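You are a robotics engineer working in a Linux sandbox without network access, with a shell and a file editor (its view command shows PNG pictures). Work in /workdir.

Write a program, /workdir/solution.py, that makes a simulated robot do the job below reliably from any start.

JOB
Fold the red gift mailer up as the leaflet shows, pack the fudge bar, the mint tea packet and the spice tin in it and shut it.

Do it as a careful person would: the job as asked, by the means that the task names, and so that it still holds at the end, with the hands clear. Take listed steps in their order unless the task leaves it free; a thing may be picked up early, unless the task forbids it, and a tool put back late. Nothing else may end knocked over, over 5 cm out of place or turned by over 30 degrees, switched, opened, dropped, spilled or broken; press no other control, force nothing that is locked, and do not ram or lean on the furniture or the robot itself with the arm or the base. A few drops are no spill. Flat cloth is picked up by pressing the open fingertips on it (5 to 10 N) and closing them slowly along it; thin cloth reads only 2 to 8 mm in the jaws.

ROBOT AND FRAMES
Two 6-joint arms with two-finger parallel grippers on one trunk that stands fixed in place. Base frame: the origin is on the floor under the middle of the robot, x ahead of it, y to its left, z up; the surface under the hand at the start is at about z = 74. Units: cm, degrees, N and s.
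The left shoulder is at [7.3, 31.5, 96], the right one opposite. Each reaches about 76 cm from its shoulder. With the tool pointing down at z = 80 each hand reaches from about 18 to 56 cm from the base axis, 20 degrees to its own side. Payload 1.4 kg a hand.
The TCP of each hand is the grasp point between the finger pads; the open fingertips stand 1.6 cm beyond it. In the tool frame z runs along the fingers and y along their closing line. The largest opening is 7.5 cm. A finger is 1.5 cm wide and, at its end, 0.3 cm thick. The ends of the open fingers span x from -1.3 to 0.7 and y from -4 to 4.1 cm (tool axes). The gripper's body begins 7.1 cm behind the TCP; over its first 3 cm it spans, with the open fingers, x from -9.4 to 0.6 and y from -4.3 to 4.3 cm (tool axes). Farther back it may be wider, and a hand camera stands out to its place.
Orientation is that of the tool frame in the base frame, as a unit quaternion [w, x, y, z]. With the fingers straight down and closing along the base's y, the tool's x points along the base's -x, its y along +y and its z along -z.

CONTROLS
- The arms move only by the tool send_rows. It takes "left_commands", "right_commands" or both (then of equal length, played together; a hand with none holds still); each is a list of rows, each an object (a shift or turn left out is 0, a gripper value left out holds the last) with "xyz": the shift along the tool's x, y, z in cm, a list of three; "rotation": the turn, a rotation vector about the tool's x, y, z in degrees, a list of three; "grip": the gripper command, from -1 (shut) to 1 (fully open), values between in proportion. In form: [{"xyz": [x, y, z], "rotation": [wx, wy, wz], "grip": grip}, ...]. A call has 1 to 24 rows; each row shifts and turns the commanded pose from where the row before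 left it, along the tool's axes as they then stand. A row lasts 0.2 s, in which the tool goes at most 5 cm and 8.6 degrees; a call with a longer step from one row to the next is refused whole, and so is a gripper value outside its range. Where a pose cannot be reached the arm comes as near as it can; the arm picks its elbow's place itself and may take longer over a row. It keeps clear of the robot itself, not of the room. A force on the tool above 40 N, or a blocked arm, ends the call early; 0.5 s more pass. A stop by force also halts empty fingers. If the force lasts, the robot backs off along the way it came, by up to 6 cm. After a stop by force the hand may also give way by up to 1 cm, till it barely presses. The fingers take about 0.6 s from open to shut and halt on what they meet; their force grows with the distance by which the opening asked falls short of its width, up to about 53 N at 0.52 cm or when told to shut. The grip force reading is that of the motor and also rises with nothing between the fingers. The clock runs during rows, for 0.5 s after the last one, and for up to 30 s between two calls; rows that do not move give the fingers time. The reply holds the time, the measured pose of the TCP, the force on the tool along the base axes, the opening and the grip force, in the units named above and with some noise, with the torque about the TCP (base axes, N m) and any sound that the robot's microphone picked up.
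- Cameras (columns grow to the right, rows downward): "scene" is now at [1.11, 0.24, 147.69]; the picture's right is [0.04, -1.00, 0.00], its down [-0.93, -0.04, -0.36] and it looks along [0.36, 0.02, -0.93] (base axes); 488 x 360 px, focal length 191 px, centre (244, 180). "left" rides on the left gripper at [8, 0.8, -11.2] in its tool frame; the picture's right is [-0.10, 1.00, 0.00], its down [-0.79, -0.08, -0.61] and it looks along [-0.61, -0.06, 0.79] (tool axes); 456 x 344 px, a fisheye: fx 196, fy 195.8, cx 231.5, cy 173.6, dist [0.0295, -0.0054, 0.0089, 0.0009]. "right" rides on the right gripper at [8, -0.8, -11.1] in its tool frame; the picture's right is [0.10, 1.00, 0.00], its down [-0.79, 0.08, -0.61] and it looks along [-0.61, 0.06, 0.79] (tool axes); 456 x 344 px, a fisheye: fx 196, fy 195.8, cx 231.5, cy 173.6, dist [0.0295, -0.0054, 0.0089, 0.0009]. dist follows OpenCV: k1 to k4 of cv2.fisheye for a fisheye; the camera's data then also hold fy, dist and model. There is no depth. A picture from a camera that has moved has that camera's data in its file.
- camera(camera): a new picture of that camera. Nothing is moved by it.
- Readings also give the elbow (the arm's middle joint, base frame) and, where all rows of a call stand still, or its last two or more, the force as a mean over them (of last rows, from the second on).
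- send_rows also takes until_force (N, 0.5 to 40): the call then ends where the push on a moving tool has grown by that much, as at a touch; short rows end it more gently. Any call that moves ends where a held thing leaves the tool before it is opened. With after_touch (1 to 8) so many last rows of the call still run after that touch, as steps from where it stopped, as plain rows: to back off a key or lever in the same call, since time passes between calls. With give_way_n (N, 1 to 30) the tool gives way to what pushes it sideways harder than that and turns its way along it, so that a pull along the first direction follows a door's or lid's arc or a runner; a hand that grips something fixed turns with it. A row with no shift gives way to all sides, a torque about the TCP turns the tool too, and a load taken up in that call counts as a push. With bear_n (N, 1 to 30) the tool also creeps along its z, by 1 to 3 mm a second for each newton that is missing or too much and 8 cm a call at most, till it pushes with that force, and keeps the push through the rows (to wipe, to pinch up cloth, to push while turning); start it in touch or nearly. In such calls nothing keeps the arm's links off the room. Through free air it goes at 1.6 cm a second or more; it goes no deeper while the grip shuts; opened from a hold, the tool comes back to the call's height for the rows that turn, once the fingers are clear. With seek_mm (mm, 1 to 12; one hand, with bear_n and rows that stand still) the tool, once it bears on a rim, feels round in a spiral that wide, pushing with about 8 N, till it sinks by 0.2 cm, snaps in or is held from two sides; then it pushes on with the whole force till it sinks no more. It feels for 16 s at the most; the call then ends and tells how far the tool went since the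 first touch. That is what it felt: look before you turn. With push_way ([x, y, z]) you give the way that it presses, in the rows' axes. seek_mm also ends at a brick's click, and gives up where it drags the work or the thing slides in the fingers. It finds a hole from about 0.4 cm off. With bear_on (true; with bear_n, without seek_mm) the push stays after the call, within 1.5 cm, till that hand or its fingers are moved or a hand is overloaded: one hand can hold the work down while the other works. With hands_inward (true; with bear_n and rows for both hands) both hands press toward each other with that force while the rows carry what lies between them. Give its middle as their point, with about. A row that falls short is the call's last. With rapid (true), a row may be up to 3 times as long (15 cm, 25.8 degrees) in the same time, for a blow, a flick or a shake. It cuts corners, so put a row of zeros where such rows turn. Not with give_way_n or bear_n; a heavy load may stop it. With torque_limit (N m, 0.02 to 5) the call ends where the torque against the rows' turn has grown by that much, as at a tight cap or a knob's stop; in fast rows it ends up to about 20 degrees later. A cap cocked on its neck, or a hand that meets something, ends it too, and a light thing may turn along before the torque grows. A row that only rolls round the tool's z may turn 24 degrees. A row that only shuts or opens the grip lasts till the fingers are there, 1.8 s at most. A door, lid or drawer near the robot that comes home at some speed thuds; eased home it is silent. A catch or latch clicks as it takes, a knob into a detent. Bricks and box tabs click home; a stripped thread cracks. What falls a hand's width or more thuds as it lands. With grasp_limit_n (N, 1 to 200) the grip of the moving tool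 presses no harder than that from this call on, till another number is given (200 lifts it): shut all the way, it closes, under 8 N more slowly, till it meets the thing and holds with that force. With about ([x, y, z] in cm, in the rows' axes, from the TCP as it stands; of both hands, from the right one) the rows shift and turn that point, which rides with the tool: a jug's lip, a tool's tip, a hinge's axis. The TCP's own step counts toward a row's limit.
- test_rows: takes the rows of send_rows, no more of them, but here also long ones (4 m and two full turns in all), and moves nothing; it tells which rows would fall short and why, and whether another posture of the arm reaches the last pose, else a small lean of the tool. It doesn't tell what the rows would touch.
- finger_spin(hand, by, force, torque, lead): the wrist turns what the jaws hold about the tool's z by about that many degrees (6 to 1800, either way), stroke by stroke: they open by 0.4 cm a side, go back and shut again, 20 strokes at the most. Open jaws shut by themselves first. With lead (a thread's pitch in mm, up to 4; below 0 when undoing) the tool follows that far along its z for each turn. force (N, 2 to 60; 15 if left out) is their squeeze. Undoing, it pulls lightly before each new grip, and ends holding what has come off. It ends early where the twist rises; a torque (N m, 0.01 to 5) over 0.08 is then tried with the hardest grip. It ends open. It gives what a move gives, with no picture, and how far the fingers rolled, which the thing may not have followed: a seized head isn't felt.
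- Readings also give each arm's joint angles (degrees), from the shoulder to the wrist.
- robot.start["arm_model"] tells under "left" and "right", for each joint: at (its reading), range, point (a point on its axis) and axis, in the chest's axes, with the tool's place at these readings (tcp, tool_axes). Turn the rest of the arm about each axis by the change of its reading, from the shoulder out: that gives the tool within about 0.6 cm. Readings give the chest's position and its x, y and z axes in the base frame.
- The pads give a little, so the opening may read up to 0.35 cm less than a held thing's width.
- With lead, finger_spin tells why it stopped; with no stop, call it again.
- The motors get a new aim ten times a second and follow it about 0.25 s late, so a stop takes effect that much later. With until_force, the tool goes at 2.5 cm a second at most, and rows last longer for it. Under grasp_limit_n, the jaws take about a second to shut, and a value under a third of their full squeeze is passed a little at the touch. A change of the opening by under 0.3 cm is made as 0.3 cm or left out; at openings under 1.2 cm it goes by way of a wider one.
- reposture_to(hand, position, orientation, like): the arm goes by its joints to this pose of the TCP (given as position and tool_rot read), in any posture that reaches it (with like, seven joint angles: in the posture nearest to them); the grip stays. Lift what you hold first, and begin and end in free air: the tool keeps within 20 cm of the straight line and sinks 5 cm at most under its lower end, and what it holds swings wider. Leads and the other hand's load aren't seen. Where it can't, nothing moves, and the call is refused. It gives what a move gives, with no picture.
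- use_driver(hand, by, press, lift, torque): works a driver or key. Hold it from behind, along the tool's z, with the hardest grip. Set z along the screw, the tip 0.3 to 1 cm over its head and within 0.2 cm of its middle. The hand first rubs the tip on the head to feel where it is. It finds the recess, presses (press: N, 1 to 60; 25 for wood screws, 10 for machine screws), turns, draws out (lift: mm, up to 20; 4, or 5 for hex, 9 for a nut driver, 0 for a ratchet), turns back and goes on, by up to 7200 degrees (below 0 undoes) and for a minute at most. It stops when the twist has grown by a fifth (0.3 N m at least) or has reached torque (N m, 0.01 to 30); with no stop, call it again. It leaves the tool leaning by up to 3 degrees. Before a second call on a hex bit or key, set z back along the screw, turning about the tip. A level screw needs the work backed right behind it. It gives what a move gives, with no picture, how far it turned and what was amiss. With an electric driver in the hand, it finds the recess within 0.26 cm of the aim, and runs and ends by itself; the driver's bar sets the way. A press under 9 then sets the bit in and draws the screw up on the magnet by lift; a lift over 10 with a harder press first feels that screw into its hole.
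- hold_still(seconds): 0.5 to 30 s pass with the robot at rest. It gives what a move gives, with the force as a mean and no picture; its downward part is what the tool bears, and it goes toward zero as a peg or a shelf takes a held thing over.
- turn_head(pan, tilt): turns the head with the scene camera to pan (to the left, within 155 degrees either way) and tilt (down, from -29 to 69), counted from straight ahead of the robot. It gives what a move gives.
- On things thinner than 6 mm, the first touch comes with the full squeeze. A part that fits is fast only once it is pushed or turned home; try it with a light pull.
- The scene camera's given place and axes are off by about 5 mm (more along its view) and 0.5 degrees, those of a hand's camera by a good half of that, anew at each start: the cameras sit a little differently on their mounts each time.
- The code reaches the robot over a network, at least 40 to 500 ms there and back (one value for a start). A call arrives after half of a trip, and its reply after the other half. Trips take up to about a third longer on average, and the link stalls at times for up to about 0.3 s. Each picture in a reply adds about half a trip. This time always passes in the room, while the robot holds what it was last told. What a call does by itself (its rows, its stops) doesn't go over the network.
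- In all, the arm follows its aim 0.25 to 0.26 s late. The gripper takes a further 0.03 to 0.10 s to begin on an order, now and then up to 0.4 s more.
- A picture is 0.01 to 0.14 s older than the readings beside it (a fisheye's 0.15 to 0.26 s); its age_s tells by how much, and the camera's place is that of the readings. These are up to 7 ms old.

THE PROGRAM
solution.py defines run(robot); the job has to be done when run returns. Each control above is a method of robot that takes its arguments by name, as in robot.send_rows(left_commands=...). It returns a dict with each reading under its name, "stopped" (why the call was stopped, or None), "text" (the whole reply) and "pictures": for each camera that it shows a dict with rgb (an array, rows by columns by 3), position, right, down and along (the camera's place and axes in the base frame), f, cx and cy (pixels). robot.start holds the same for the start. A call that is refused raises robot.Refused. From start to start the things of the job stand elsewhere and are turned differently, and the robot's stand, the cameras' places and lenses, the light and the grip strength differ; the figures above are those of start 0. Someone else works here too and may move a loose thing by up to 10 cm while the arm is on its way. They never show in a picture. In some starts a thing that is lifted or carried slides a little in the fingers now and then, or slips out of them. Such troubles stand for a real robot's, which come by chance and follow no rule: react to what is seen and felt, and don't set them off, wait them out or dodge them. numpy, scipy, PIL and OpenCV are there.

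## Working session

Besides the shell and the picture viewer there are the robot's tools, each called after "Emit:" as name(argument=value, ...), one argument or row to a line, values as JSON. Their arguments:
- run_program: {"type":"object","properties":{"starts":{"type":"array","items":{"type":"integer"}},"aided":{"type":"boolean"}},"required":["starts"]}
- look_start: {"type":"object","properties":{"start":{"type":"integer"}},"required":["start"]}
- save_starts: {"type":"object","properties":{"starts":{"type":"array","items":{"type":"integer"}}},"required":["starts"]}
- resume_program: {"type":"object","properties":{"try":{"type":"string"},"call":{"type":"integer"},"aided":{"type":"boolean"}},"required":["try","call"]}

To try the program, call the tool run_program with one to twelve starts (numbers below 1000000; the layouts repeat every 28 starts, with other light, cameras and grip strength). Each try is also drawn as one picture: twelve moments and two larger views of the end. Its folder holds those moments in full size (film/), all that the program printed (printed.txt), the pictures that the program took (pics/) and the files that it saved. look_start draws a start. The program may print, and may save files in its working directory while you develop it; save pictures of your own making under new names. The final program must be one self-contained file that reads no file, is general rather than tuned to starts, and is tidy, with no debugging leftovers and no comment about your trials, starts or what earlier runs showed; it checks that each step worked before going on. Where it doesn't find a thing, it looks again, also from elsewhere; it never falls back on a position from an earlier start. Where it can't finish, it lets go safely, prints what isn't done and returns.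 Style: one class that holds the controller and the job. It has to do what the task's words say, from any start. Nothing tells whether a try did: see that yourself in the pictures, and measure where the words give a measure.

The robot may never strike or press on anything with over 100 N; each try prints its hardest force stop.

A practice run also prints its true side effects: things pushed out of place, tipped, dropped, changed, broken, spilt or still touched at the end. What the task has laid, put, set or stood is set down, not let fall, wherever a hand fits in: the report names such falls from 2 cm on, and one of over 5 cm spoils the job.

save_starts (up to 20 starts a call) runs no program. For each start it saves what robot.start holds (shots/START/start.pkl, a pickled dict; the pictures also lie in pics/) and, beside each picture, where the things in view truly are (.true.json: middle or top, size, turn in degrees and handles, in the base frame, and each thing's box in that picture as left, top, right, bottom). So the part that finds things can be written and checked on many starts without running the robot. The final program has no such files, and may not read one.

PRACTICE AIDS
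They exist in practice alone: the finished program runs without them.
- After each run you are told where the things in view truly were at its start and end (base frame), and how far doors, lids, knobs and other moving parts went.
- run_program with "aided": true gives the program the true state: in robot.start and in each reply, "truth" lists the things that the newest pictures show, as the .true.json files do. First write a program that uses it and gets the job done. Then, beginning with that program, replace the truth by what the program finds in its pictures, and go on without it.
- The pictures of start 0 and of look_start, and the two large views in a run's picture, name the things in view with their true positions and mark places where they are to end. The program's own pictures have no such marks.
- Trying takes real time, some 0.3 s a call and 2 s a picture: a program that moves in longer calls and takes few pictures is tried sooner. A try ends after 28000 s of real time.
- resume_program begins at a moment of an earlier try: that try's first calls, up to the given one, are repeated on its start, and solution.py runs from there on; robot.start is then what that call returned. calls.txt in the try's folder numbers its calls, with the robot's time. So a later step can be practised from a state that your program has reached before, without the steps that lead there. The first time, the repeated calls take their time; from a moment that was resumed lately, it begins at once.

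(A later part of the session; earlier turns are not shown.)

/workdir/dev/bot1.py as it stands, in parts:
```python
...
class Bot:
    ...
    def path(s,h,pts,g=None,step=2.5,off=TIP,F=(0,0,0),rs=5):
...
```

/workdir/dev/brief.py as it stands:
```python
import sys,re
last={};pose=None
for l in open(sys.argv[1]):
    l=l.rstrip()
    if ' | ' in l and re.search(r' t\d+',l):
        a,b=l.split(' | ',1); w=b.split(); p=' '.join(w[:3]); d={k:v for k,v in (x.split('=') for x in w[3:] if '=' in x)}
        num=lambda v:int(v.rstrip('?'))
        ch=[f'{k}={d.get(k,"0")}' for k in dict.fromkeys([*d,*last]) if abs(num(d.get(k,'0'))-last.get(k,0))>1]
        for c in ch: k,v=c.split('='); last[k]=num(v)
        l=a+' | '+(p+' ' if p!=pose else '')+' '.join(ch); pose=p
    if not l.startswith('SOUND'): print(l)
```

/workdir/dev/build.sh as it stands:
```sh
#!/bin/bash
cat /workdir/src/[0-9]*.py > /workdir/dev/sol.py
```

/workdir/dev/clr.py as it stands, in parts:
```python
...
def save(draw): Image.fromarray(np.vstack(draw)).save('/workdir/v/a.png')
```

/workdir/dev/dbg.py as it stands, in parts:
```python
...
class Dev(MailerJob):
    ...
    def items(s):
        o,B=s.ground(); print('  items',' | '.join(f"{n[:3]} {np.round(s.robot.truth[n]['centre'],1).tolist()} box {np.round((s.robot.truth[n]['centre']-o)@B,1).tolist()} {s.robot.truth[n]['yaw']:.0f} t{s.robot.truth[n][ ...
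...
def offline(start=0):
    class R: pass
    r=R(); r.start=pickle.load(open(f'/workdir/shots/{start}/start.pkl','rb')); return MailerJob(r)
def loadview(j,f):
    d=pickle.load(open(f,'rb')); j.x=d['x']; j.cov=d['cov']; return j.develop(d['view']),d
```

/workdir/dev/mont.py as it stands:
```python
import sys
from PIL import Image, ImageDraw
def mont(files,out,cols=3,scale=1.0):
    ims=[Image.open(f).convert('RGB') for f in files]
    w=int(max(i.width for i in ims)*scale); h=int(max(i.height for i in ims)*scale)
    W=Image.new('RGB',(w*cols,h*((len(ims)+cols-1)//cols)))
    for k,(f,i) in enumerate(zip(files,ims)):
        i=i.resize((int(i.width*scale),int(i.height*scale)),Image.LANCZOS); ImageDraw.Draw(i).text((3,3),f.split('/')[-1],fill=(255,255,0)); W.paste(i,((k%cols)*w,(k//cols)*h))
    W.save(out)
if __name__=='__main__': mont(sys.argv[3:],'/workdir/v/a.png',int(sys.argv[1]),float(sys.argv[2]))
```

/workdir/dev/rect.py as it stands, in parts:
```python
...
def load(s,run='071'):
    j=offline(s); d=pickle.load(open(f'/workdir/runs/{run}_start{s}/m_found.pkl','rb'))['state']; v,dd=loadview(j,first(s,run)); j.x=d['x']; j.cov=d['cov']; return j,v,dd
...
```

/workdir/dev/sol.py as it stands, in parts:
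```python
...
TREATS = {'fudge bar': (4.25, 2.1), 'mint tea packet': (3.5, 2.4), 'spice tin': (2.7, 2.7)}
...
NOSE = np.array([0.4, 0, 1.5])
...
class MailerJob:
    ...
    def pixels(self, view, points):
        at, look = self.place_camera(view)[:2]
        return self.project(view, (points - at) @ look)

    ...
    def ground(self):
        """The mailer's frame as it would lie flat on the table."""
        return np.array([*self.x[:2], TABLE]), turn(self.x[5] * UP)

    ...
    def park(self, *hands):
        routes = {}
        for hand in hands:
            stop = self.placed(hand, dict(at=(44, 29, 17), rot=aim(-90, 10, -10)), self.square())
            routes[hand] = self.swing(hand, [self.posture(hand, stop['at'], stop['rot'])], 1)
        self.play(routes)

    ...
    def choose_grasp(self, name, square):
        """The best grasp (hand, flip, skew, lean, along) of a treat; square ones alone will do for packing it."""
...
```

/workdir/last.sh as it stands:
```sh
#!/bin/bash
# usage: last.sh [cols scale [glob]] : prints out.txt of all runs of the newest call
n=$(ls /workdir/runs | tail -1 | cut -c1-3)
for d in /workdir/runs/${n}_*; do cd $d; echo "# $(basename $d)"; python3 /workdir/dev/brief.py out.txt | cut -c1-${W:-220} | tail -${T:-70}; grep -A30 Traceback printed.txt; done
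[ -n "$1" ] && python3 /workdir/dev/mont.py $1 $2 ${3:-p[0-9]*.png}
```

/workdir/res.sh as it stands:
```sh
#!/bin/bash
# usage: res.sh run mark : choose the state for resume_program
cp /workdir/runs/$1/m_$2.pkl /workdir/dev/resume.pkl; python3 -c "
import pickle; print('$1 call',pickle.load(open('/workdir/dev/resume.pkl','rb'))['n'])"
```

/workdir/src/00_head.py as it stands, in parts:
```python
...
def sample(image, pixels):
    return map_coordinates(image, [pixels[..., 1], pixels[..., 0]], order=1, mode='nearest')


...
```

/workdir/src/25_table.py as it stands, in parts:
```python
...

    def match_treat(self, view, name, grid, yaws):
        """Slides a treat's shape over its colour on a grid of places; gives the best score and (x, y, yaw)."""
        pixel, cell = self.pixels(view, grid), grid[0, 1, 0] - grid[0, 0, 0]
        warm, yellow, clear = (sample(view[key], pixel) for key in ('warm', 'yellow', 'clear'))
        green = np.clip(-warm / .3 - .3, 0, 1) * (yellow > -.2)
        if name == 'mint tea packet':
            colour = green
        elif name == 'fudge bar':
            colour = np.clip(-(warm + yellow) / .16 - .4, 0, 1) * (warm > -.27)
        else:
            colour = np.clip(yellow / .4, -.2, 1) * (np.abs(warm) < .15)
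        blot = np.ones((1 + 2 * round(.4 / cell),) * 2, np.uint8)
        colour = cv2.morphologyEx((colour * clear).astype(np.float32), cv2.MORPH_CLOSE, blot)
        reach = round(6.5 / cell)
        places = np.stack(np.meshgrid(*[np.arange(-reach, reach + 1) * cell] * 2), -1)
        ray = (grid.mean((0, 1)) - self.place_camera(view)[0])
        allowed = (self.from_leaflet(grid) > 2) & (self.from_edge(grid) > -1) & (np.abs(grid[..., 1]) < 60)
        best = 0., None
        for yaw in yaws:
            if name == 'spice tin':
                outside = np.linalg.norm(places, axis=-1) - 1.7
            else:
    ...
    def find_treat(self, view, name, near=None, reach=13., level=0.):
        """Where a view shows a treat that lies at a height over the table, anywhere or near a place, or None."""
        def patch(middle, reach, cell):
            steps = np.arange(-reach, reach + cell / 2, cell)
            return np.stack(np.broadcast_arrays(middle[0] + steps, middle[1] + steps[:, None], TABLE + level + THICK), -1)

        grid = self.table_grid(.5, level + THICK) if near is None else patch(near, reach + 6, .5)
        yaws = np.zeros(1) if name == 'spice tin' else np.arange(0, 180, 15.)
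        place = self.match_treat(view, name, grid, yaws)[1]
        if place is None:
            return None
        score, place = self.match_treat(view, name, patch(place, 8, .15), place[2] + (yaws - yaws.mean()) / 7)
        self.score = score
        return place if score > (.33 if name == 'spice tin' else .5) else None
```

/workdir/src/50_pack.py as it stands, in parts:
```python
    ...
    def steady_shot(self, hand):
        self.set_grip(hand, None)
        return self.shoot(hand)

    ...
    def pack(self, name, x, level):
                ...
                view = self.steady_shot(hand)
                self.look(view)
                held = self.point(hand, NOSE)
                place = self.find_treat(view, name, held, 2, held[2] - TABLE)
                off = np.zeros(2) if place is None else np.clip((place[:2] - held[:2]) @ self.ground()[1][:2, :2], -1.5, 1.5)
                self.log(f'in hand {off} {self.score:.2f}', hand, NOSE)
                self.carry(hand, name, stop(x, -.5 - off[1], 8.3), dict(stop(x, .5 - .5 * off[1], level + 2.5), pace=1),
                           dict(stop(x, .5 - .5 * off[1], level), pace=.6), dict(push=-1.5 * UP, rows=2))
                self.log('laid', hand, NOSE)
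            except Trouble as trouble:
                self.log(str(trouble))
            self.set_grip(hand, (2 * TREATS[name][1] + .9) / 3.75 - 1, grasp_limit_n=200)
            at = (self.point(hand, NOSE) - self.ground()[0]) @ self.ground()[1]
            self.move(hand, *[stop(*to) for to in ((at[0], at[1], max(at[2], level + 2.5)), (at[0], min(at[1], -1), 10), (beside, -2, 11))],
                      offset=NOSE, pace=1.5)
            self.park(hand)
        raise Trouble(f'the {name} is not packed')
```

Emit:
resume_program(
  try="072_start12",
  call=268,
  aided=true,
)

```text
start 12: the program ran to its end; ended at 691 s after 56 calls; force stops 0; side effects: none; picture: runs/073_start12/film.png
truly, at the start (base frame, cm): red gift mailer middle [42.2, 1.8, 74.1], turned -96.0 degrees; fudge bar middle [56.1, 19.9, 74.9], turned 15.0 degrees; red gift mailer inside top [42.6, 1.8, 74.3], turned -96.0 degrees; mint tea packet middle [46.1, 33.8, 74.9], turned 78.0 degrees; spice tin middle [44.4, -36.0, 74.9], turned -123.0 degrees; red gift mailer right front ear middle [31.9, -8.7, 74.1], turned to -0.0 degrees (shut 90.0, open 0.0); red gift mailer right wall top middle [40.5, -15.1, 74.1], turned to 0.0 degrees (shut 90.0, open 0.0); red gift mailer right outer wall middle [40.9, -11.1, 74.1], turned to -0.0 degrees (shut 90.0, open 0.0); red gift mailer right inner wall middle [40.1, -19.0, 74.1], turned to 0.0 degrees (shut 90.0, open 0.0); red gift mailer front wall middle [33.0, 2.8, 74.1], turned to -0.0 degrees (shut 90.0, open 0.0); red gift mailer right back ear middle [50.1, -10.6, 74.1], turned to 0.0 degrees (shut 90.0, open 0.0); red gift mailer back wall middle [51.5, 0.8, 74.1], turned to -0.0 degrees (shut 90.0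, open 0.0); red gift mailer left front ear middle [34.3, 14.2, 74.1], turned to -0.0 degrees (shut 90.0, open 0.0); red gift mailer right lid wing middle [59.4, -11.0, 74.1], turned to 0.0 degrees (shut 90.0, open 0.0); red gift mailer left outer wall middle [43.6, 14.7, 74.1], turned to -0.0 degrees (shut 90.0, open 0.0); red gift mailer lid middle [60.6, -0.1, 74.1], turned to -0.0 degrees (shut 90.0, open 0.0)
truly, at the end (base frame, cm): red gift mailer middle [36.9, 0.9, 74.1], turned -91.0 degrees; fudge bar middle [36.8, 4.2, 75.2], turned -1.0 degrees; red gift mailer inside top [37.3, 0.9, 74.3], turned -91.0 degrees; mint tea packet middle [46.1, 33.8, 74.9], turned 78.0 degrees; spice tin middle [44.4, -36.0, 74.9], turned -123.0 degrees; red gift mailer left lid wing middle [45.3, 11.7, 86.3], turned to -0.0 degrees (shut 90.0, open 0.0); red gift mailer left wall top middle [37.1, 9.9, 81.5], turned to 85.7 degrees (shut 90.0, open 0.0); red gift mailer left outer wall middle [37.1, 10.3, 77.8], turned to 89.6 degrees (shut 90.0, open 0.0); red gift mailer left inner wall middle [37.1, 9.5, 77.9], turned to 93.7 degrees (shut 90.0, open 0.0); red gift mailer right lid wing middle [44.8, -10.2, 86.3], turned to 0.8 degrees (shut 90.0, open 0.0); red gift mailer right wall top middle [36.7, -8.1, 81.5], turned to 80.3 degrees (shut 90.0, open 0.0); red gift mailer right outer wall middle [36.7, -8.4, 77.8], turned to 89.7 degrees (shut 90.0, open 0.0); red gift mailer right inner wall middle [36.7, -7.7, 78.0], turned to 99.0 degrees (shut 90.0, open 0.0)
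truly, parts that move: red gift mailer right front ear turns from 90 (shut) to 0 (open) degrees: -0 at the start, -0 to -0 on the way, -0 at the end; red gift mailer right wall top turns from 90 (shut) to 0 (open) degrees: 0 at the start, 0 to 80.3 on the way, 80.3 at the end; red gift mailer right outer wall turns from 90 (shut) to 0 (open) degrees: -0 at the start, -0 to 89.7 on the way, 89.7 at the end; red gift mailer right inner wall turns from 90 (shut) to 0 (open) degrees: 0 at the start, 0 to 99.1 on the way, 99 at the end; red gift mailer front wall turns from 90 (shut) to 0 (open) degrees: -0 at the start, -0 to 89.2 on the way, 89.2 at the end; red gift mailer right back ear turns from 90 (shut) to 0 (open) degrees: 0 at the start, 0 to 0 on the way, 0 at the end; red gift mailer back wall turns from 90 (shut) to 0 (open) degrees: -0 at the start, -0 to 89.2 on the way, 89.2 at the end; red gift mailer left front ear turns from 90 (shut) to 0 (open) degrees: -0 at the start, -0 to -0 on the way, -0 at the end
```

```bash
cd /workdir; W=170 ./last.sh 4 1 'p*_[lr]*.png'
```

```text
# 073_start12
  items fud [56.2, 19.9, 74.9] box [-19.2, 19.9, 0.9] 15 t0 | min [46.1, 33.8, 
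280 fudge bar [56.  20.3 13.9] seen [56.3 20.5 16.1] 0.75 ('left', np.int64(180), 0, 28, 0.1) d -19.5,19.6,6.0 at -19.2,19.2,5.6 F 0,-1,2 | 36.9,0.9,74.1 -91 t0 front=89 
283 fudge bar [56.3 20.5 16.1] seen [56.2 20.3 13.9] 0.70 ('left', np.int64(180), 0, 28, 0.1) d -19.8,19.9,3.0 at -19.7,19.3,2.6 F -0,-4,2 | 
284 down d -19.5,19.8,0.0 at -19.4,19.6,0.0 F 1,1,6 | 
287 gripped 4.17 6.1 d -19.5,19.8,0.0 at -19.5,19.7,0.1 F -1,-3,4 | 
288 set d -43.2,15.3,0.0 at -43.3,14.9,0.0 F -0,1,7 | 
297 fudge bar [51.5 43.9 20.4] seen [51.2 44.2 18.2] 0.79 ('left', np.int64(180), 0, 28, 0.1) d -43.1,14.8,6.0 at -42.7,14.3,5.6 F 0,-2,3 | 
300 fudge bar [51.2 44.2 18.2] seen [51.2 44.  16.1] 0.69 ('left', np.int64(180), 0, 28, 0.1) d -43.4,14.5,3.0 at -43.4,14.3,2.7 F 1,0,3 | 
301 down d -43.2,14.5,0.0 at -43.2,14.2,-0.0 F -1,1,7 | 
304 gripped 4.2 3.3 d -43.2,14.5,0.0 at -43.5,14.3,0.0 F 1,1,4 | 
309 look | 
309 in hand [0. 0.] 0.40 d -2.8,-1.0,9.5 at -2.9,-1.5,9.5 F -7,-4,-2 | 
310 laid d -2.8,0.5,0.3 at -2.9,0.1,0.7 F -0,-3,8 | 
ast):
  File "/workdir/dev/dbg.py", line 83, in main
try: j=cls(robot); f(j)

  File "solution.py", line 7, in job
j.pack(n,x,l); j.items(); j.look(); j.mark('p'+n[0])

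  File "/workdir/dev/sol.py", line 1361, in pack
self.stage(name, lambda at: np.abs(at[1] - self.x[1]) - 17)

  File "/workdir/dev/sol.py", line 1342, in stage
raise Trouble(f'the {name} is out of reach')
sol.Trouble: the fudge bar is out of reach

== end call 324 t=690.8
```

View /workdir/v/a.png

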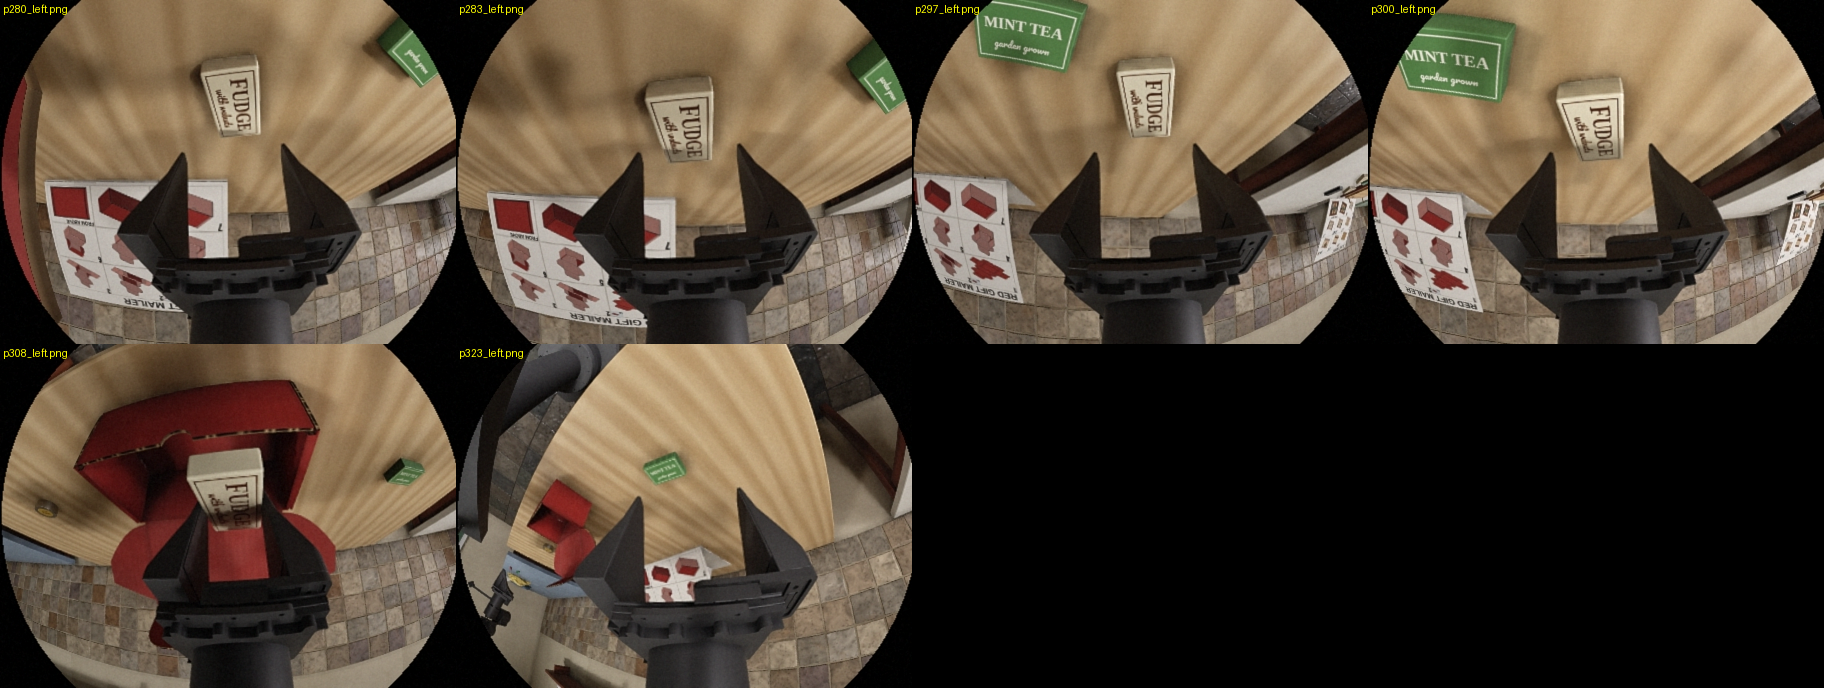

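```bash
cd /workdir; ls runs/073*/p*.png; cat dev/mont.py; python3 - <<'E'
import sys; sys.path.insert(0,'dev')
from dbg import *
d=pickle.load(open('runs/073_start12/m_end.pkl','rb')); print(d['state']['treats']); print({k:(v['centre'],v['yaw'],v['tilt']) for k,v in d['truth'].items() if k in TREATS})
E
```

```text
runs/073_start12/p270_scene.png
runs/073_start12/p272_scene.png
runs/073_start12/p274_scene.png
runs/073_start12/p276_scene.png
runs/073_start12/p280_left.png
runs/073_start12/p283_left.png
runs/073_start12/p293_scene.png
runs/073_start12/p297_left.png
runs/073_start12/p300_left.png
runs/073_start12/p308_left.png
runs/073_start12/p309_scene.png
runs/073_start12/p315_scene.png
runs/073_start12/p317_scene.png
runs/073_start12/p319_scene.png
runs/073_start12/p323_left.png
import sys
from PIL import Image, ImageDraw
def mont(files,out,cols=3,scale=1.0):
    ims=[Image.open(f).convert('RGB') for f in files]
    w=int(max(i.width for i in ims)*scale); h=int(max(i.height for i in ims)*scale)
    W=Image.new('RGB',(w*cols,h*((len(ims)+cols-1)//cols)))
    for k,(f,i) in enumerate(zip(files,ims)):
        i=i.resize((int(i.width*scale),int(i.height*scale)),Image.LANCZOS); ImageDraw.Draw(i).text((3,3),f.split('/')[-1],fill=(255,255,0)); W.paste(i,((k%cols)*w,(k//cols)*h))
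    W.save(out)
if __name__=='__main__': mont(sys.argv[3:],'/workdir/v/a.png',int(sys.argv[1]),float(sys.argv[2]))
{'fudge bar': array([74.4,  5.9, 67.5]), 'mint tea packet': array([45.1 , 33.75, 78.21]), 'spice tin': array([ 44.1, -36.2,   0. ])}
{'fudge bar': ([36.8, 4.2, 75.2], -1.0, 0), 'mint tea packet': ([46.1, 33.8, 74.9], 78.0, 0), 'spice tin': ([44.4, -36.0, 74.9], -123.0, 0)}
```

```bash
cd /workdir; python3 - <<'E'
from PIL import Image
a=Image.open('runs/073_start12/p315_scene.png'); print(a.size)
b=a.crop((184,130,304,240)).resize((720,660),Image.BICUBIC)
W=Image.new('RGB',(720+895,660)); W.paste(a.resize((895,660),Image.BICUBIC),(0,0)); W.paste(b,(895,0)); W.save('v/a.png')
E
```

```text
(488, 360)
```

View /workdir/v/a.png

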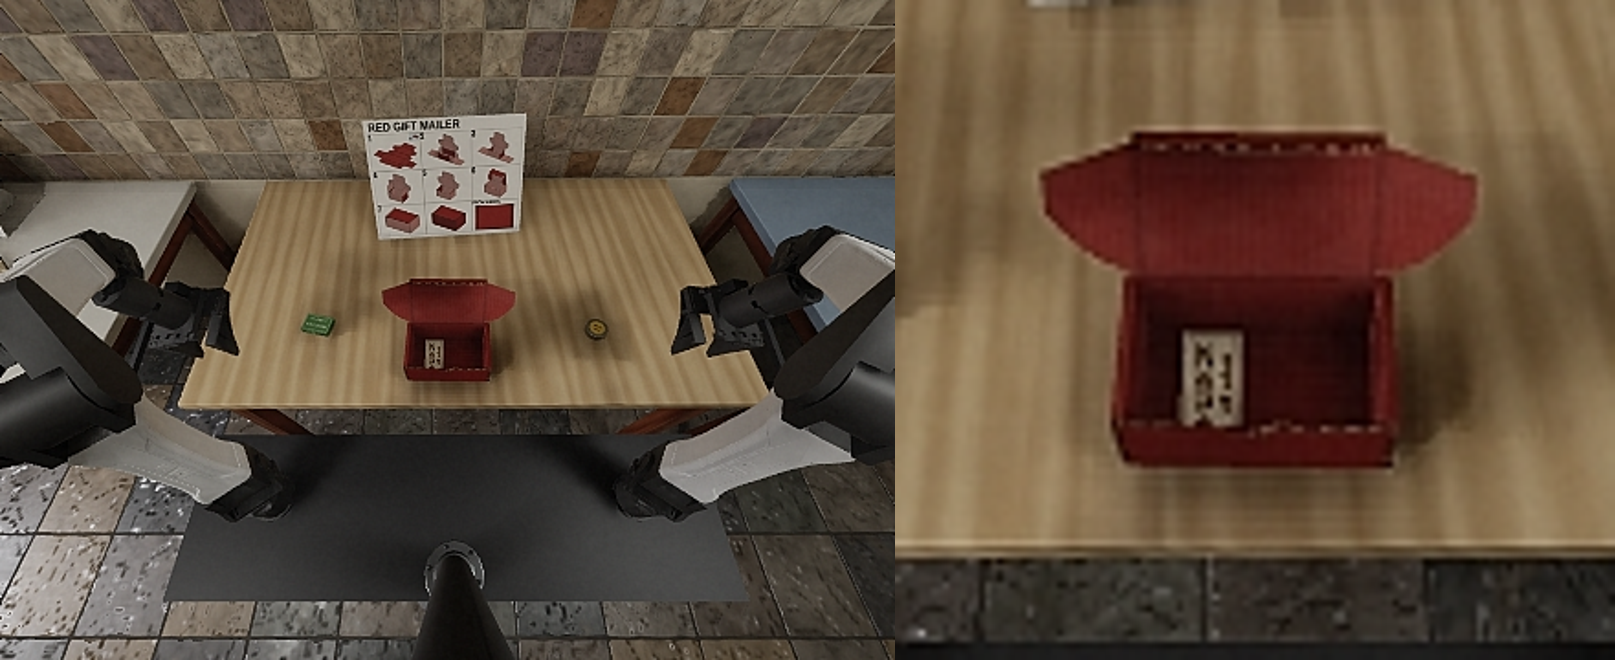

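```bash
cd /workdir; python3 - <<'E'
p='src/25_table.py'; s=open(p).read()
s=s.replace('''    def match_treat(self, view, name, grid, yaws):''','''    def match_treat(self, view, name, grid, yaws, hidden):''')
s=s.replace('''cv2.morphologyEx((colour * clear).astype(np.float32), cv2.MORPH_CLOSE, blot)
''','''cv2.morphologyEx((colour * clear).astype(np.float32), cv2.MORPH_CLOSE, blot) + np.float32(hidden) * (clear == 0)
''')
s=s.replace('''self.match_treat(view, name, grid, yaws)[1]''','''self.match_treat(view, name, grid, yaws, hidden)[1]''')
s=s.replace('''place[2] + (yaws - yaws.mean()) / 7)''','''place[2] + (yaws - yaws.mean()) / 7, hidden)''')
s=s.replace('''        yaws = np.zeros(1) if name == 'spice tin' else np.arange(0, 180, 15.)
''','''        yaws, hidden = np.zeros(1) if name == 'spice tin' else np.arange(0, 180, 15.), .4 * (level > 0)
''')
open(p,'w').write(s)
p='src/50_pack.py'; s=open(p).read()
s=s.replace('''                self.log('laid', hand, NOSE)
            except Trouble as trouble:
                self.log(str(trouble))
''','''                self.log('laid', hand, NOSE)
                laid = True
            except Trouble as trouble:
                self.log(str(trouble))
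                laid = False
''')
s=s.replace('''                      offset=NOSE, pace=1.5)
            self.park(hand)
''','''                      offset=NOSE, pace=1.5)
            self.steady_shot(hand)
            self.park(hand)
            if laid:
                return
''')
open(p,'w').write(s)
E
bash dev/build.sh; ./res.sh 072_start12 p0
```

```text
072_start12 call 268
```

Emit:
resume_program(
  try="072_start12",
  call=268,
  aided=true,
)

```text
start 12: the program ran to its end; ended at 817 s after 130 calls; force stops 0; side effects: none; picture: runs/074_start12/film.png
truly, at the start (base frame, cm): red gift mailer middle [42.2, 1.8, 74.1], turned -96.0 degrees; fudge bar middle [56.1, 19.9, 74.9], turned 15.0 degrees; red gift mailer inside top [42.6, 1.8, 74.3], turned -96.0 degrees; mint tea packet middle [46.1, 33.8, 74.9], turned 78.0 degrees; spice tin middle [44.4, -36.0, 74.9], turned -123.0 degrees; red gift mailer right front ear middle [31.9, -8.7, 74.1], turned to -0.0 degrees (shut 90.0, open 0.0); red gift mailer right wall top middle [40.5, -15.1, 74.1], turned to 0.0 degrees (shut 90.0, open 0.0); red gift mailer right outer wall middle [40.9, -11.1, 74.1], turned to -0.0 degrees (shut 90.0, open 0.0); red gift mailer right inner wall middle [40.1, -19.0, 74.1], turned to 0.0 degrees (shut 90.0, open 0.0); red gift mailer front wall middle [33.0, 2.8, 74.1], turned to -0.0 degrees (shut 90.0, open 0.0); red gift mailer right back ear middle [50.1, -10.6, 74.1], turned to 0.0 degrees (shut 90.0, open 0.0); red gift mailer back wall middle [51.5, 0.8, 74.1], turned to -0.0 degrees (shut 90.0, open 0.0); red gift mailer left front ear middle [34.3, 14.2, 74.1], turned to -0.0 degrees (shut 90.0, open 0.0); red gift mailer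 right lid wing middle [59.4, -11.0, 74.1], turned to 0.0 degrees (shut 90.0, open 0.0); red gift mailer left outer wall middle [43.6, 14.7, 74.1], turned to -0.0 degrees (shut 90.0, open 0.0); red gift mailer lid middle [60.6, -0.1, 74.1], turned to -0.0 degrees (shut 90.0, open 0.0)
truly, at the end (base frame, cm): red gift mailer middle [36.9, 0.9, 74.1], turned -91.0 degrees; fudge bar middle [37.3, 4.1, 75.2], turned -2.0 degrees; red gift mailer inside top [37.3, 0.8, 74.3], turned -91.0 degrees; mint tea packet middle [36.8, -1.7, 75.2], turned 2.0 degrees; spice tin middle [38.0, 0.3, 77.0], turned -108.0 degrees; red gift mailer left lid wing middle [45.3, 11.6, 86.3], turned to -0.0 degrees (shut 90.0, open 0.0); red gift mailer left wall top middle [37.1, 9.9, 81.5], turned to 85.7 degrees (shut 90.0, open 0.0); red gift mailer left front ear middle [33.9, 9.9, 77.7], turned to 89.5 degrees (shut 90.0, open 0.0); red gift mailer left outer wall middle [37.1, 10.2, 77.8], turned to 89.6 degrees (shut 90.0, open 0.0); red gift mailer right lid wing middle [44.9, -10.2, 86.3], turned to 0.8 degrees (shut 90.0, open 0.0); red gift mailer left inner wall middle [37.1, 9.5, 77.9], turned to 93.7 degrees (shut 90.0, open 0.0); red gift mailer right wall top middle [36.8, -8.2, 81.5], turned to 80.3 degrees (shut 90.0, open 0.0); red gift mailer right outer wall middle [36.7, -8.5, 77.8], turned to 89.7 degrees (shut 90.0, open 0.0); red gift mailer right inner wall middle [36.8, -7.8, 78.0], turned to 99.0 degrees (shut 90.0, open 0.0)
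truly, parts that move: red gift mailer right front ear turns from 90 (shut) to 0 (open) degrees: -0 at the start, -0 to 89.5 on the way, 89.5 at the end; red gift mailer right wall top turns from 90 (shut) to 0 (open) degrees: 0 at the start, 0 to 80.3 on the way, 80.3 at the end; red gift mailer right outer wall turns from 90 (shut) to 0 (open) degrees: -0 at the start, -0 to 89.7 on the way, 89.7 at the end; red gift mailer right inner wall turns from 90 (shut) to 0 (open) degrees: 0 at the start, 0 to 99 on the way, 99 at the end; red gift mailer front wall turns from 90 (shut) to 0 (open) degrees: -0 at the start, -0 to 89.3 on the way, 89.3 at the end; red gift mailer right back ear turns from 90 (shut) to 0 (open) degrees: 0 at the start, 0 to 89.5 on the way, 89.5 at the end; red gift mailer back wall turns from 90 (shut) to 0 (open) degrees: -0 at the start, -0 to 89.3 on the way, 89.3 at the end; red gift mailer left front ear turns from 90 (shut) to 0 (open) degrees: -0 at the start, -0 to 89.5 on the way, 89.5 at the end
```

```bash
cd /workdir; W=230 ./last.sh | grep -v '^[0-9]* \(down\|look\)' | cut -c1-230; cd runs/074*; ls p*.png | tr '\n' ' '
```

```text
# 074_start12
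  items fud [56.2, 19.9, 74.9] box [-19.2, 19.9, 0.9] 15 t0 | min [46.1, 33.8, 
280 fudge bar [56.  20.3 13.9] seen [55.7 20.4 16.1] 0.75 ('left', np.int64(180), 0, 28, 0.1) d -19.5,19.6,6.0 at -19.2,19.2,5.6 F 0,-2,2 | 36.9,0.9,74.1 -91 t0 front=89 back=89 lid=-26 flap=72 lfe=89? lbe=90? lo=90 lt=86 li=94 rf
283 fudge bar [55.7 20.4 16.1] seen [55.7 20.3 13.9] 0.70 ('left', np.int64(180), 0, 28, 0.1) d -19.6,19.3,3.0 at -19.2,19.1,2.8 F 0,1,2 | 
287 gripped 4.17 7.0 d -19.6,19.3,0.0 at -19.5,19.1,0.1 F -0,-4,4 | 
288 set d -43.2,15.3,0.0 at -43.4,14.8,0.0 F 1,-1,6 | 
297 fudge bar [51.6 44.2 20.4] seen [51.7 44.5 20.4] 0.78 ('left', np.int64(180), 0, 28, 0.1) d -43.4,14.9,6.0 at -43.1,14.7,5.6 F -1,0,2 | 
300 fudge bar [51.7 44.5 20.4] seen [51.2 44.3 18.2] 0.70 ('left', np.int64(180), 0, 28, 0.1) d -43.7,15.0,3.0 at -43.7,14.8,2.7 F 1,1,2 | 
304 gripped 4.12 7.0 d -43.5,14.5,0.0 at -43.5,14.4,0.0 F 0,0,4 | 
309 in hand [0. 0.] 0.34 d -2.8,-1.0,9.5 at -2.9,-1.5,9.5 F -6,-5,-2 | 
310 laid d -2.8,0.5,0.3 at -2.8,0.2,0.7 F 1,-2,8 | 
  items fud [37.3, 4.1, 75.2] box [-3.2, 1.2, 1.2] -2 t0 | min [46.1, 33.8, front=0 back=0 lid=0 flap=0 lfe=0 lbe=0 lo=0 lt=0 li=0 rfe=0 rbe=0 ro=0 rt=0 ri=0
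== pf call 316 t=677.8
322 mint tea packet [45.3 33.8 78.2] seen [45.1 34.4 76.1] 0.83 ('left', np.int64(180), 0, 28, 0.1) d -32.8,8.7,6.0 at -32.7,8.6,5.9 F -1,-1,2 | 
325 mint tea packet [45.1 34.4 76.1] seen [45.2 34.6 73.9] 0.76 ('left', np.int64(180), 0, 28, 0.1) d -33.4,8.5,3.0 at -33.6,8.3,3.0 F 1,0,1 | 
329 gripped 4.84 7.1 d -33.7,8.6,0.0 at -33.7,8.5,0.1 F 3,2,5 | 
334 in hand [0. 0.] 0.34 d 2.9,-1.0,9.5 at 2.9,-1.2,9.6 F -5,-2,0 | 
335 laid d 2.9,0.5,0.3 at 3.0,0.4,0.8 F 0,-1,7 | 
  items fud [37.3, 4.1, 75.2] box [-3.1, 1.2, 1.2] -2 t0 | min [36.8, -1.7, front=0 back=0 lid=0 flap=0 lfe=0 lbe=0 lo=0 lt=0 li=0 rfe=0 rbe=0 ro=0 rt=0 ri=0
== pm call 341 t=723.4
347 spice tin [ 44.1 -36.2   0. ] seen [ 43.6 -35.9   0. ] 0.81 ('right', np.int64(165), 0, 28, 0.1) d 37.0,8.5,6.0 at 37.0,8.7,5.7 F 1,1,3 | back=89 lid=-26
350 spice tin [ 43.6 -35.9   0. ] seen [ 43.5 -35.8   0. ] 0.80 ('right', np.int64(165), 0, 28, 0.1) d 36.8,7.9,3.0 at 36.8,8.2,2.8 F 0,1,2 | 
354 gripped 7.2 3.1 d 36.7,7.9,0.0 at 36.9,8.1,0.3 F 0,-2,11 | 
363 spice tin [ 44.1 -36.    0. ] seen [ 43.6 -36.1   0. ] 0.80 ('right', np.int64(165), 0, 28, 0.1) d 36.9,8.5,6.0 at 36.8,8.7,5.9 F 0,1,2 | 
366 spice tin [ 43.6 -36.1   0. ] seen [ 43.7 -36.    0. ] 0.80 ('right', np.int64(165), 0, 28, 0.1) d 36.9,7.9,3.0 at 37.0,8.0,2.7 F -1,-1,3 | 
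370 gripped 7.14 3.8 d 36.8,8.0,0.0 at 37.0,8.2,0.3 F 0,-2,9 | 
379 spice tin [ 44.  -36.3   0. ] seen [ 43.6 -36.    0. ] 0.79 ('right', np.int64(165), 0, 28, 0.1) d 37.2,8.4,6.0 at 37.0,8.5,5.8 F -0,1,2 | 
382 spice tin [ 43.6 -36.    0. ] seen [ 43.5 -35.9   0. ] 0.80 ('right', np.int64(165), 0, 28, 0.1) d 36.9,7.9,3.0 at 36.9,8.1,2.8 F 0,-0,2 | 
386 gripped 5.29 5.5 d 36.8,7.9,0.0 at 36.9,8.1,0.3 F -1,-3,8 | 
391 in hand [ 0.12 -1.25] 0.41 d 0.0,-1.0,9.5 at 0.1,-1.0,9.3 F 6,-3,0 | 
392 laid d 0.0,1.1,2.1 at 0.2,1.2,2.6 F 3,-3,8 | 
  items fud [37.3, 4.1, 75.2] box [-3.2, 1.2, 1.2] -2 t0 | min [36.8, -1.7, front=0 back=0 lid=0 flap=0 lfe=0 lbe=0 lo=0 lt=0 li=0 rfe=0 rbe=0 ro=0 rt=0 ri=0
== ps call 398 t=816.9
== end call 398 t=816.9
p270_scene.png p272_scene.png p274_scene.png p276_scene.png p280_left.png p283_left.png p293_scene.png p297_left.png p300_left.png p308_left.png p309_scene.png p314_left.png p316_scene.png p318_scene.png p322_left.png p325_left.png p333_left.png p334_scene.png p339_left.png p341_scene.png p343_scene.png p347_right.png p350_right.png p359_scene.png p363_right.png p366_right.png p375_scene.png p379_right.png p382_right.png p390_right.png p391_scene.png p396_right.png p398_scene.png 
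```

```bash
cd /workdir/runs/074*; python3 /workdir/dev/mont.py 4 1 p308_left.png p333_left.png p390_right.png p382_right.png p314_left.png p339_left.png p396_right.png p398_scene.png
```

```text
(no output)
```

View /workdir/v/a.png

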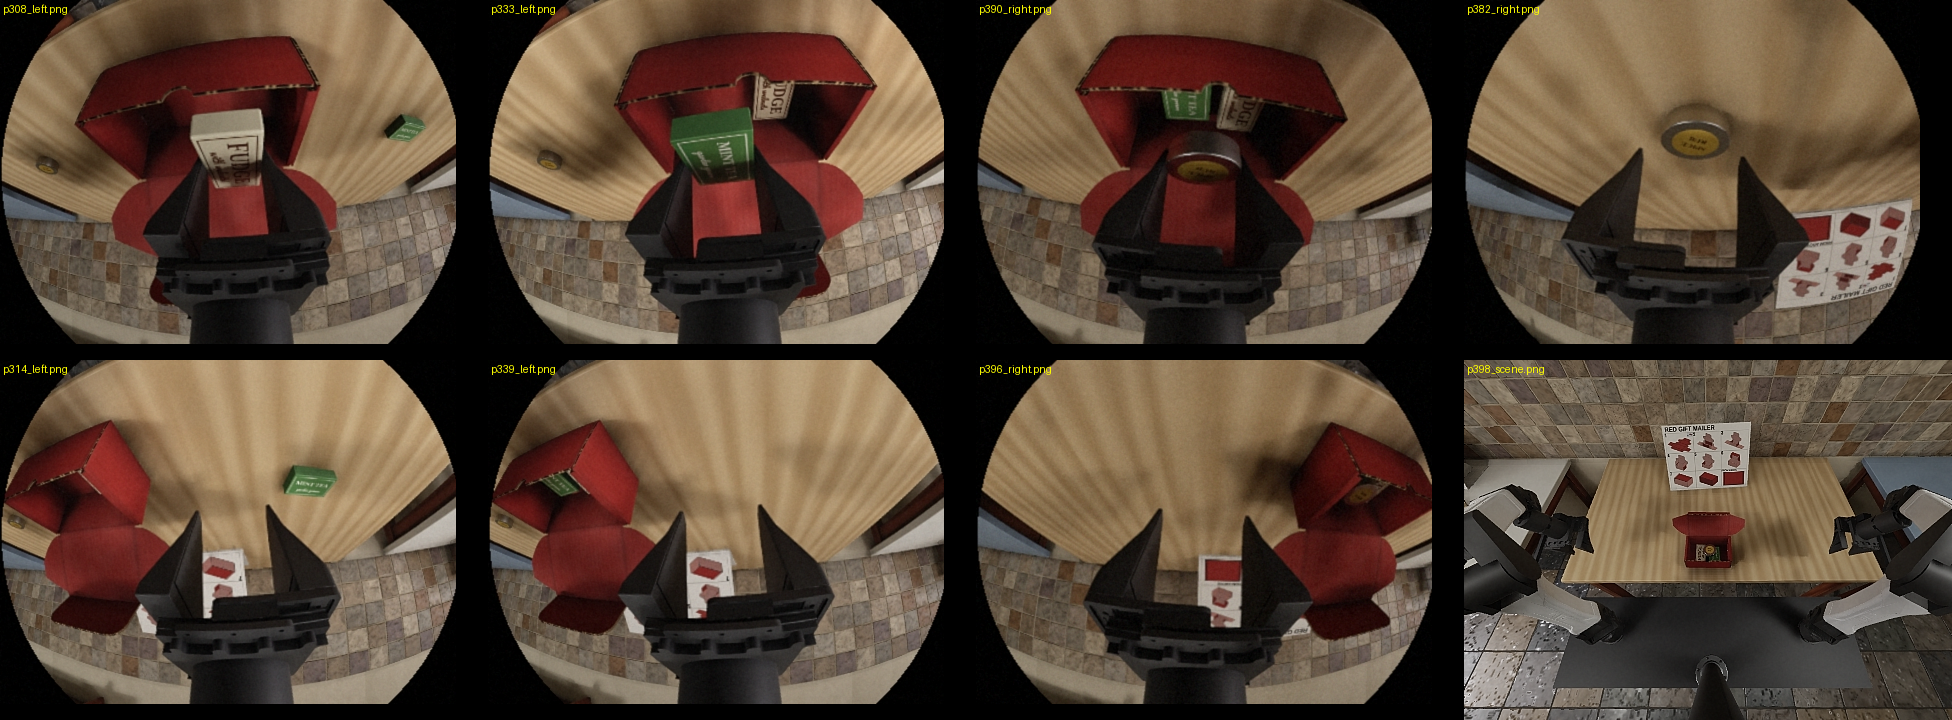

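```bash
cd /workdir/dev; cat > d1.py <<'E'
from dbg import *
j=offline(12); rows=[]
for f,z in (('p276_scene',2.1),('p316_scene',2.1),('p341_scene',2.1),('p398_scene',3.9)):
    v,d=loadview(j,f'../runs/074_start12/{f}.pkl'); o,B=j.ground()
    g=np.stack(np.broadcast_arrays(np.arange(-10,10,.1),np.arange(7,-7,-.1)[:,None],z),-1)@B.T+o; px=j.pixels(v,g)
    ims=[np.stack([sample(v['rgb'][...,k].astype(np.float32),px) for k in range(3)],-1)]
    for k,(a,b) in dict(redness=(0,.7),warm=(-.6,.6),yellow=(-.6,.6)).items(): ims.append(cv2.applyColorMap(np.uint8(np.clip((sample(v[k],px)-a)/(b-a),0,1)*255),cv2.COLORMAP_JET)[...,::-1])
    rows.append(np.hstack(ims))
Image.fromarray(cv2.resize(np.uint8(np.vstack(rows)),None,fx=1.6,fy=1.6)).save('../v/a.png')
E
python3 d1.py
```

```text
(no output)
```

View /workdir/v/a.png

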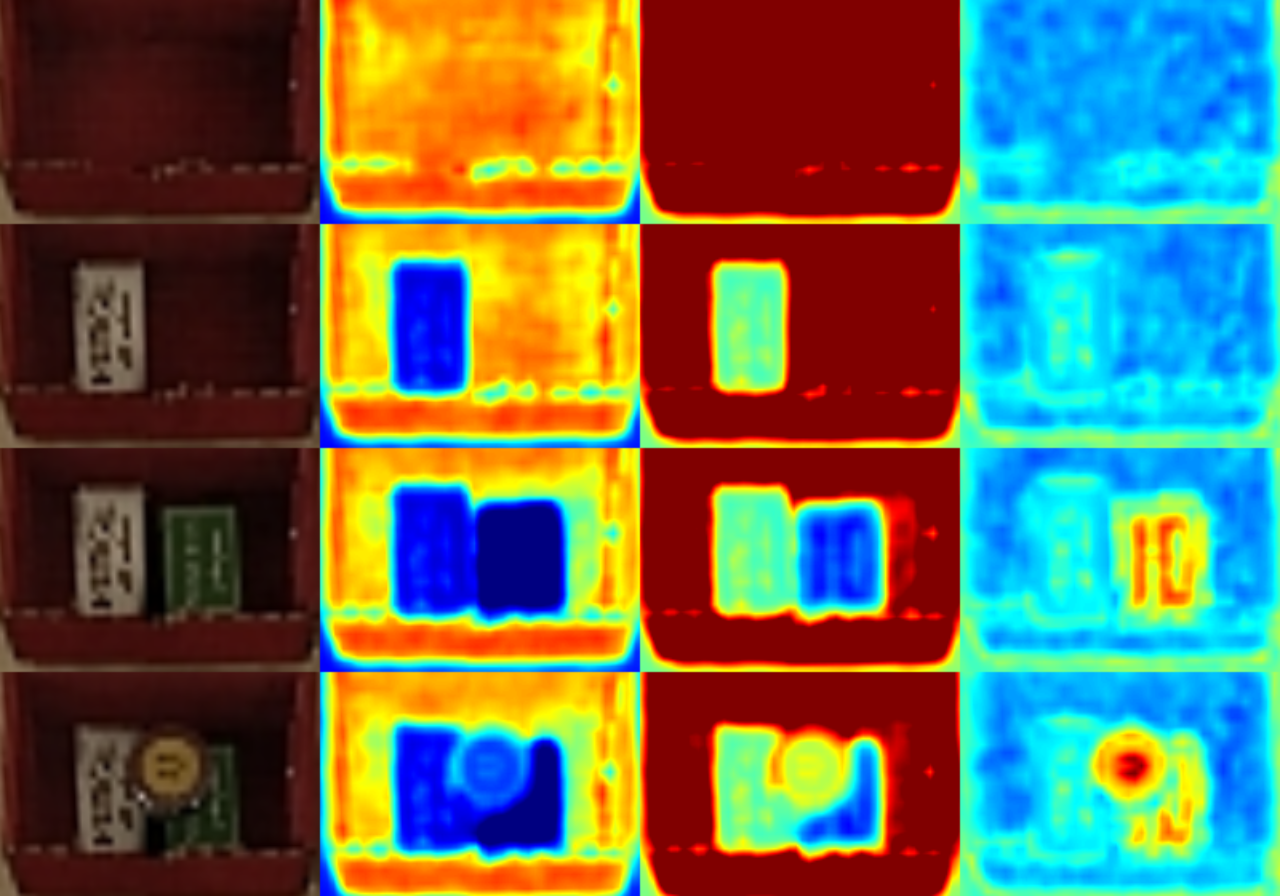

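```bash
cd /workdir/dev; cat > d1.py <<'E'
from dbg import *
import json
j=offline(12)
for s in range(28):
    T={}
    for f in glob.glob(f'../shots/{s}/pics/*.true.json'):
        d=json.load(open(f)); d=d if isinstance(d,list) else d.get('things',d)
        for t in d:
            if t['name'] in TREATS: T[t['name']]=t
    out=[]
    for n in TREATS:
        if n not in T: out.append(n[:3]+' ?'); continue
        t=T[n]; j.treats[n]=np.array([*t['centre'][:2],t['yaw']]); g=j.choose_grasp(n,True); g2=g or j.choose_grasp(n,False)
        out.append(f"{n[:3]} {t['centre'][0]:.0f},{t['centre'][1]:.0f},{t['yaw']:.0f}"+('' if g else ' !'+(','.join(str(x) for x in g2[2:]) if g2 else 'NONE')))
    print(s,' | '.join(out))
E
time python3 d1.py
```

```text
0 fud 42,37,139 | min 55,30,-149 | spi 58,-20,-178
1 fud 46,26,-28 | min 33,26,-66 | spi 37,-45,127
2 fud 24,38,-154 !NONE | min 40,45,-33 | spi 33,-22,-150
3 fud 33,46,-52 | min 22,46,142 | spi 32,-22,-170
4 fud 53,41,-31 | min 68,34,-96 !NONE | spi 46,-17,94
5 fud 47,34,-78 | min 54,24,-162 | spi 46,-38,-138
6 fud 53,24,93 | min 70,13,30 !-24,42,2.3 | spi 42,-40,91
7 fud 31,36,80 | min 59,31,135 | spi 51,-18,26
8 fud 31,40,157 | min 49,19,148 | spi 43,-42,145
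9 fud 38,29,-105 | min 47,34,167 | spi 43,-42,147
10 fud 48,47,-93 | min 30,44,-156 !0,5,0.1 | spi 48,-20,95
11 fud 44,17,-98 | min 63,32,-51 | spi 42,-30,-80
12 fud 56,20,15 | min 46,34,78 | spi 44,-36,-123
13 fud 66,35,-103 !-24,42,0.1 | min 53,32,35 | spi 55,-17,-122
14 fud 51,35,100 | min 60,36,-116 | spi 55,-12,-172
15 fud 49,29,6 | min 30,8,-122 | spi 40,-32,31
16 fud 31,50,-177 | min 36,40,-134 | spi 40,-28,44
17 fud 33,42,-168 !0,15,0.1 | min 42,28,-42 | spi 51,-27,-121
18 fud 62,35,-135 | min 61,22,-63 | spi 42,-44,39
19 fud 40,32,-108 | min 65,36,26 | spi 51,-31,-4
20 fud 50,51,-28 | min 42,39,45 | spi 49,-28,59
21 fud 56,41,-113 | min 60,29,-4 | spi 44,-36,-90
22 fud 63,31,-159 | min 54,46,141 | spi 51,-28,-23
23 fud 33,23,168 !0,15,0.1 | min 44,34,10 | spi 40,-31,176
24 fud 28,31,73 | min 47,29,-53 | spi 29,-29,83
25 fud 74,42,-56 !NONE | min 51,32,89 | spi 38,-23,86
26 fud 56,31,-8 | min 44,28,32 | spi 35,-41,141
27 fud 30,40,15 !0,5,0.1 | min 46,42,136 | spi 28,-31,37
real	0m12.563s
user	0m12.397s
sys	0m0.105s
```

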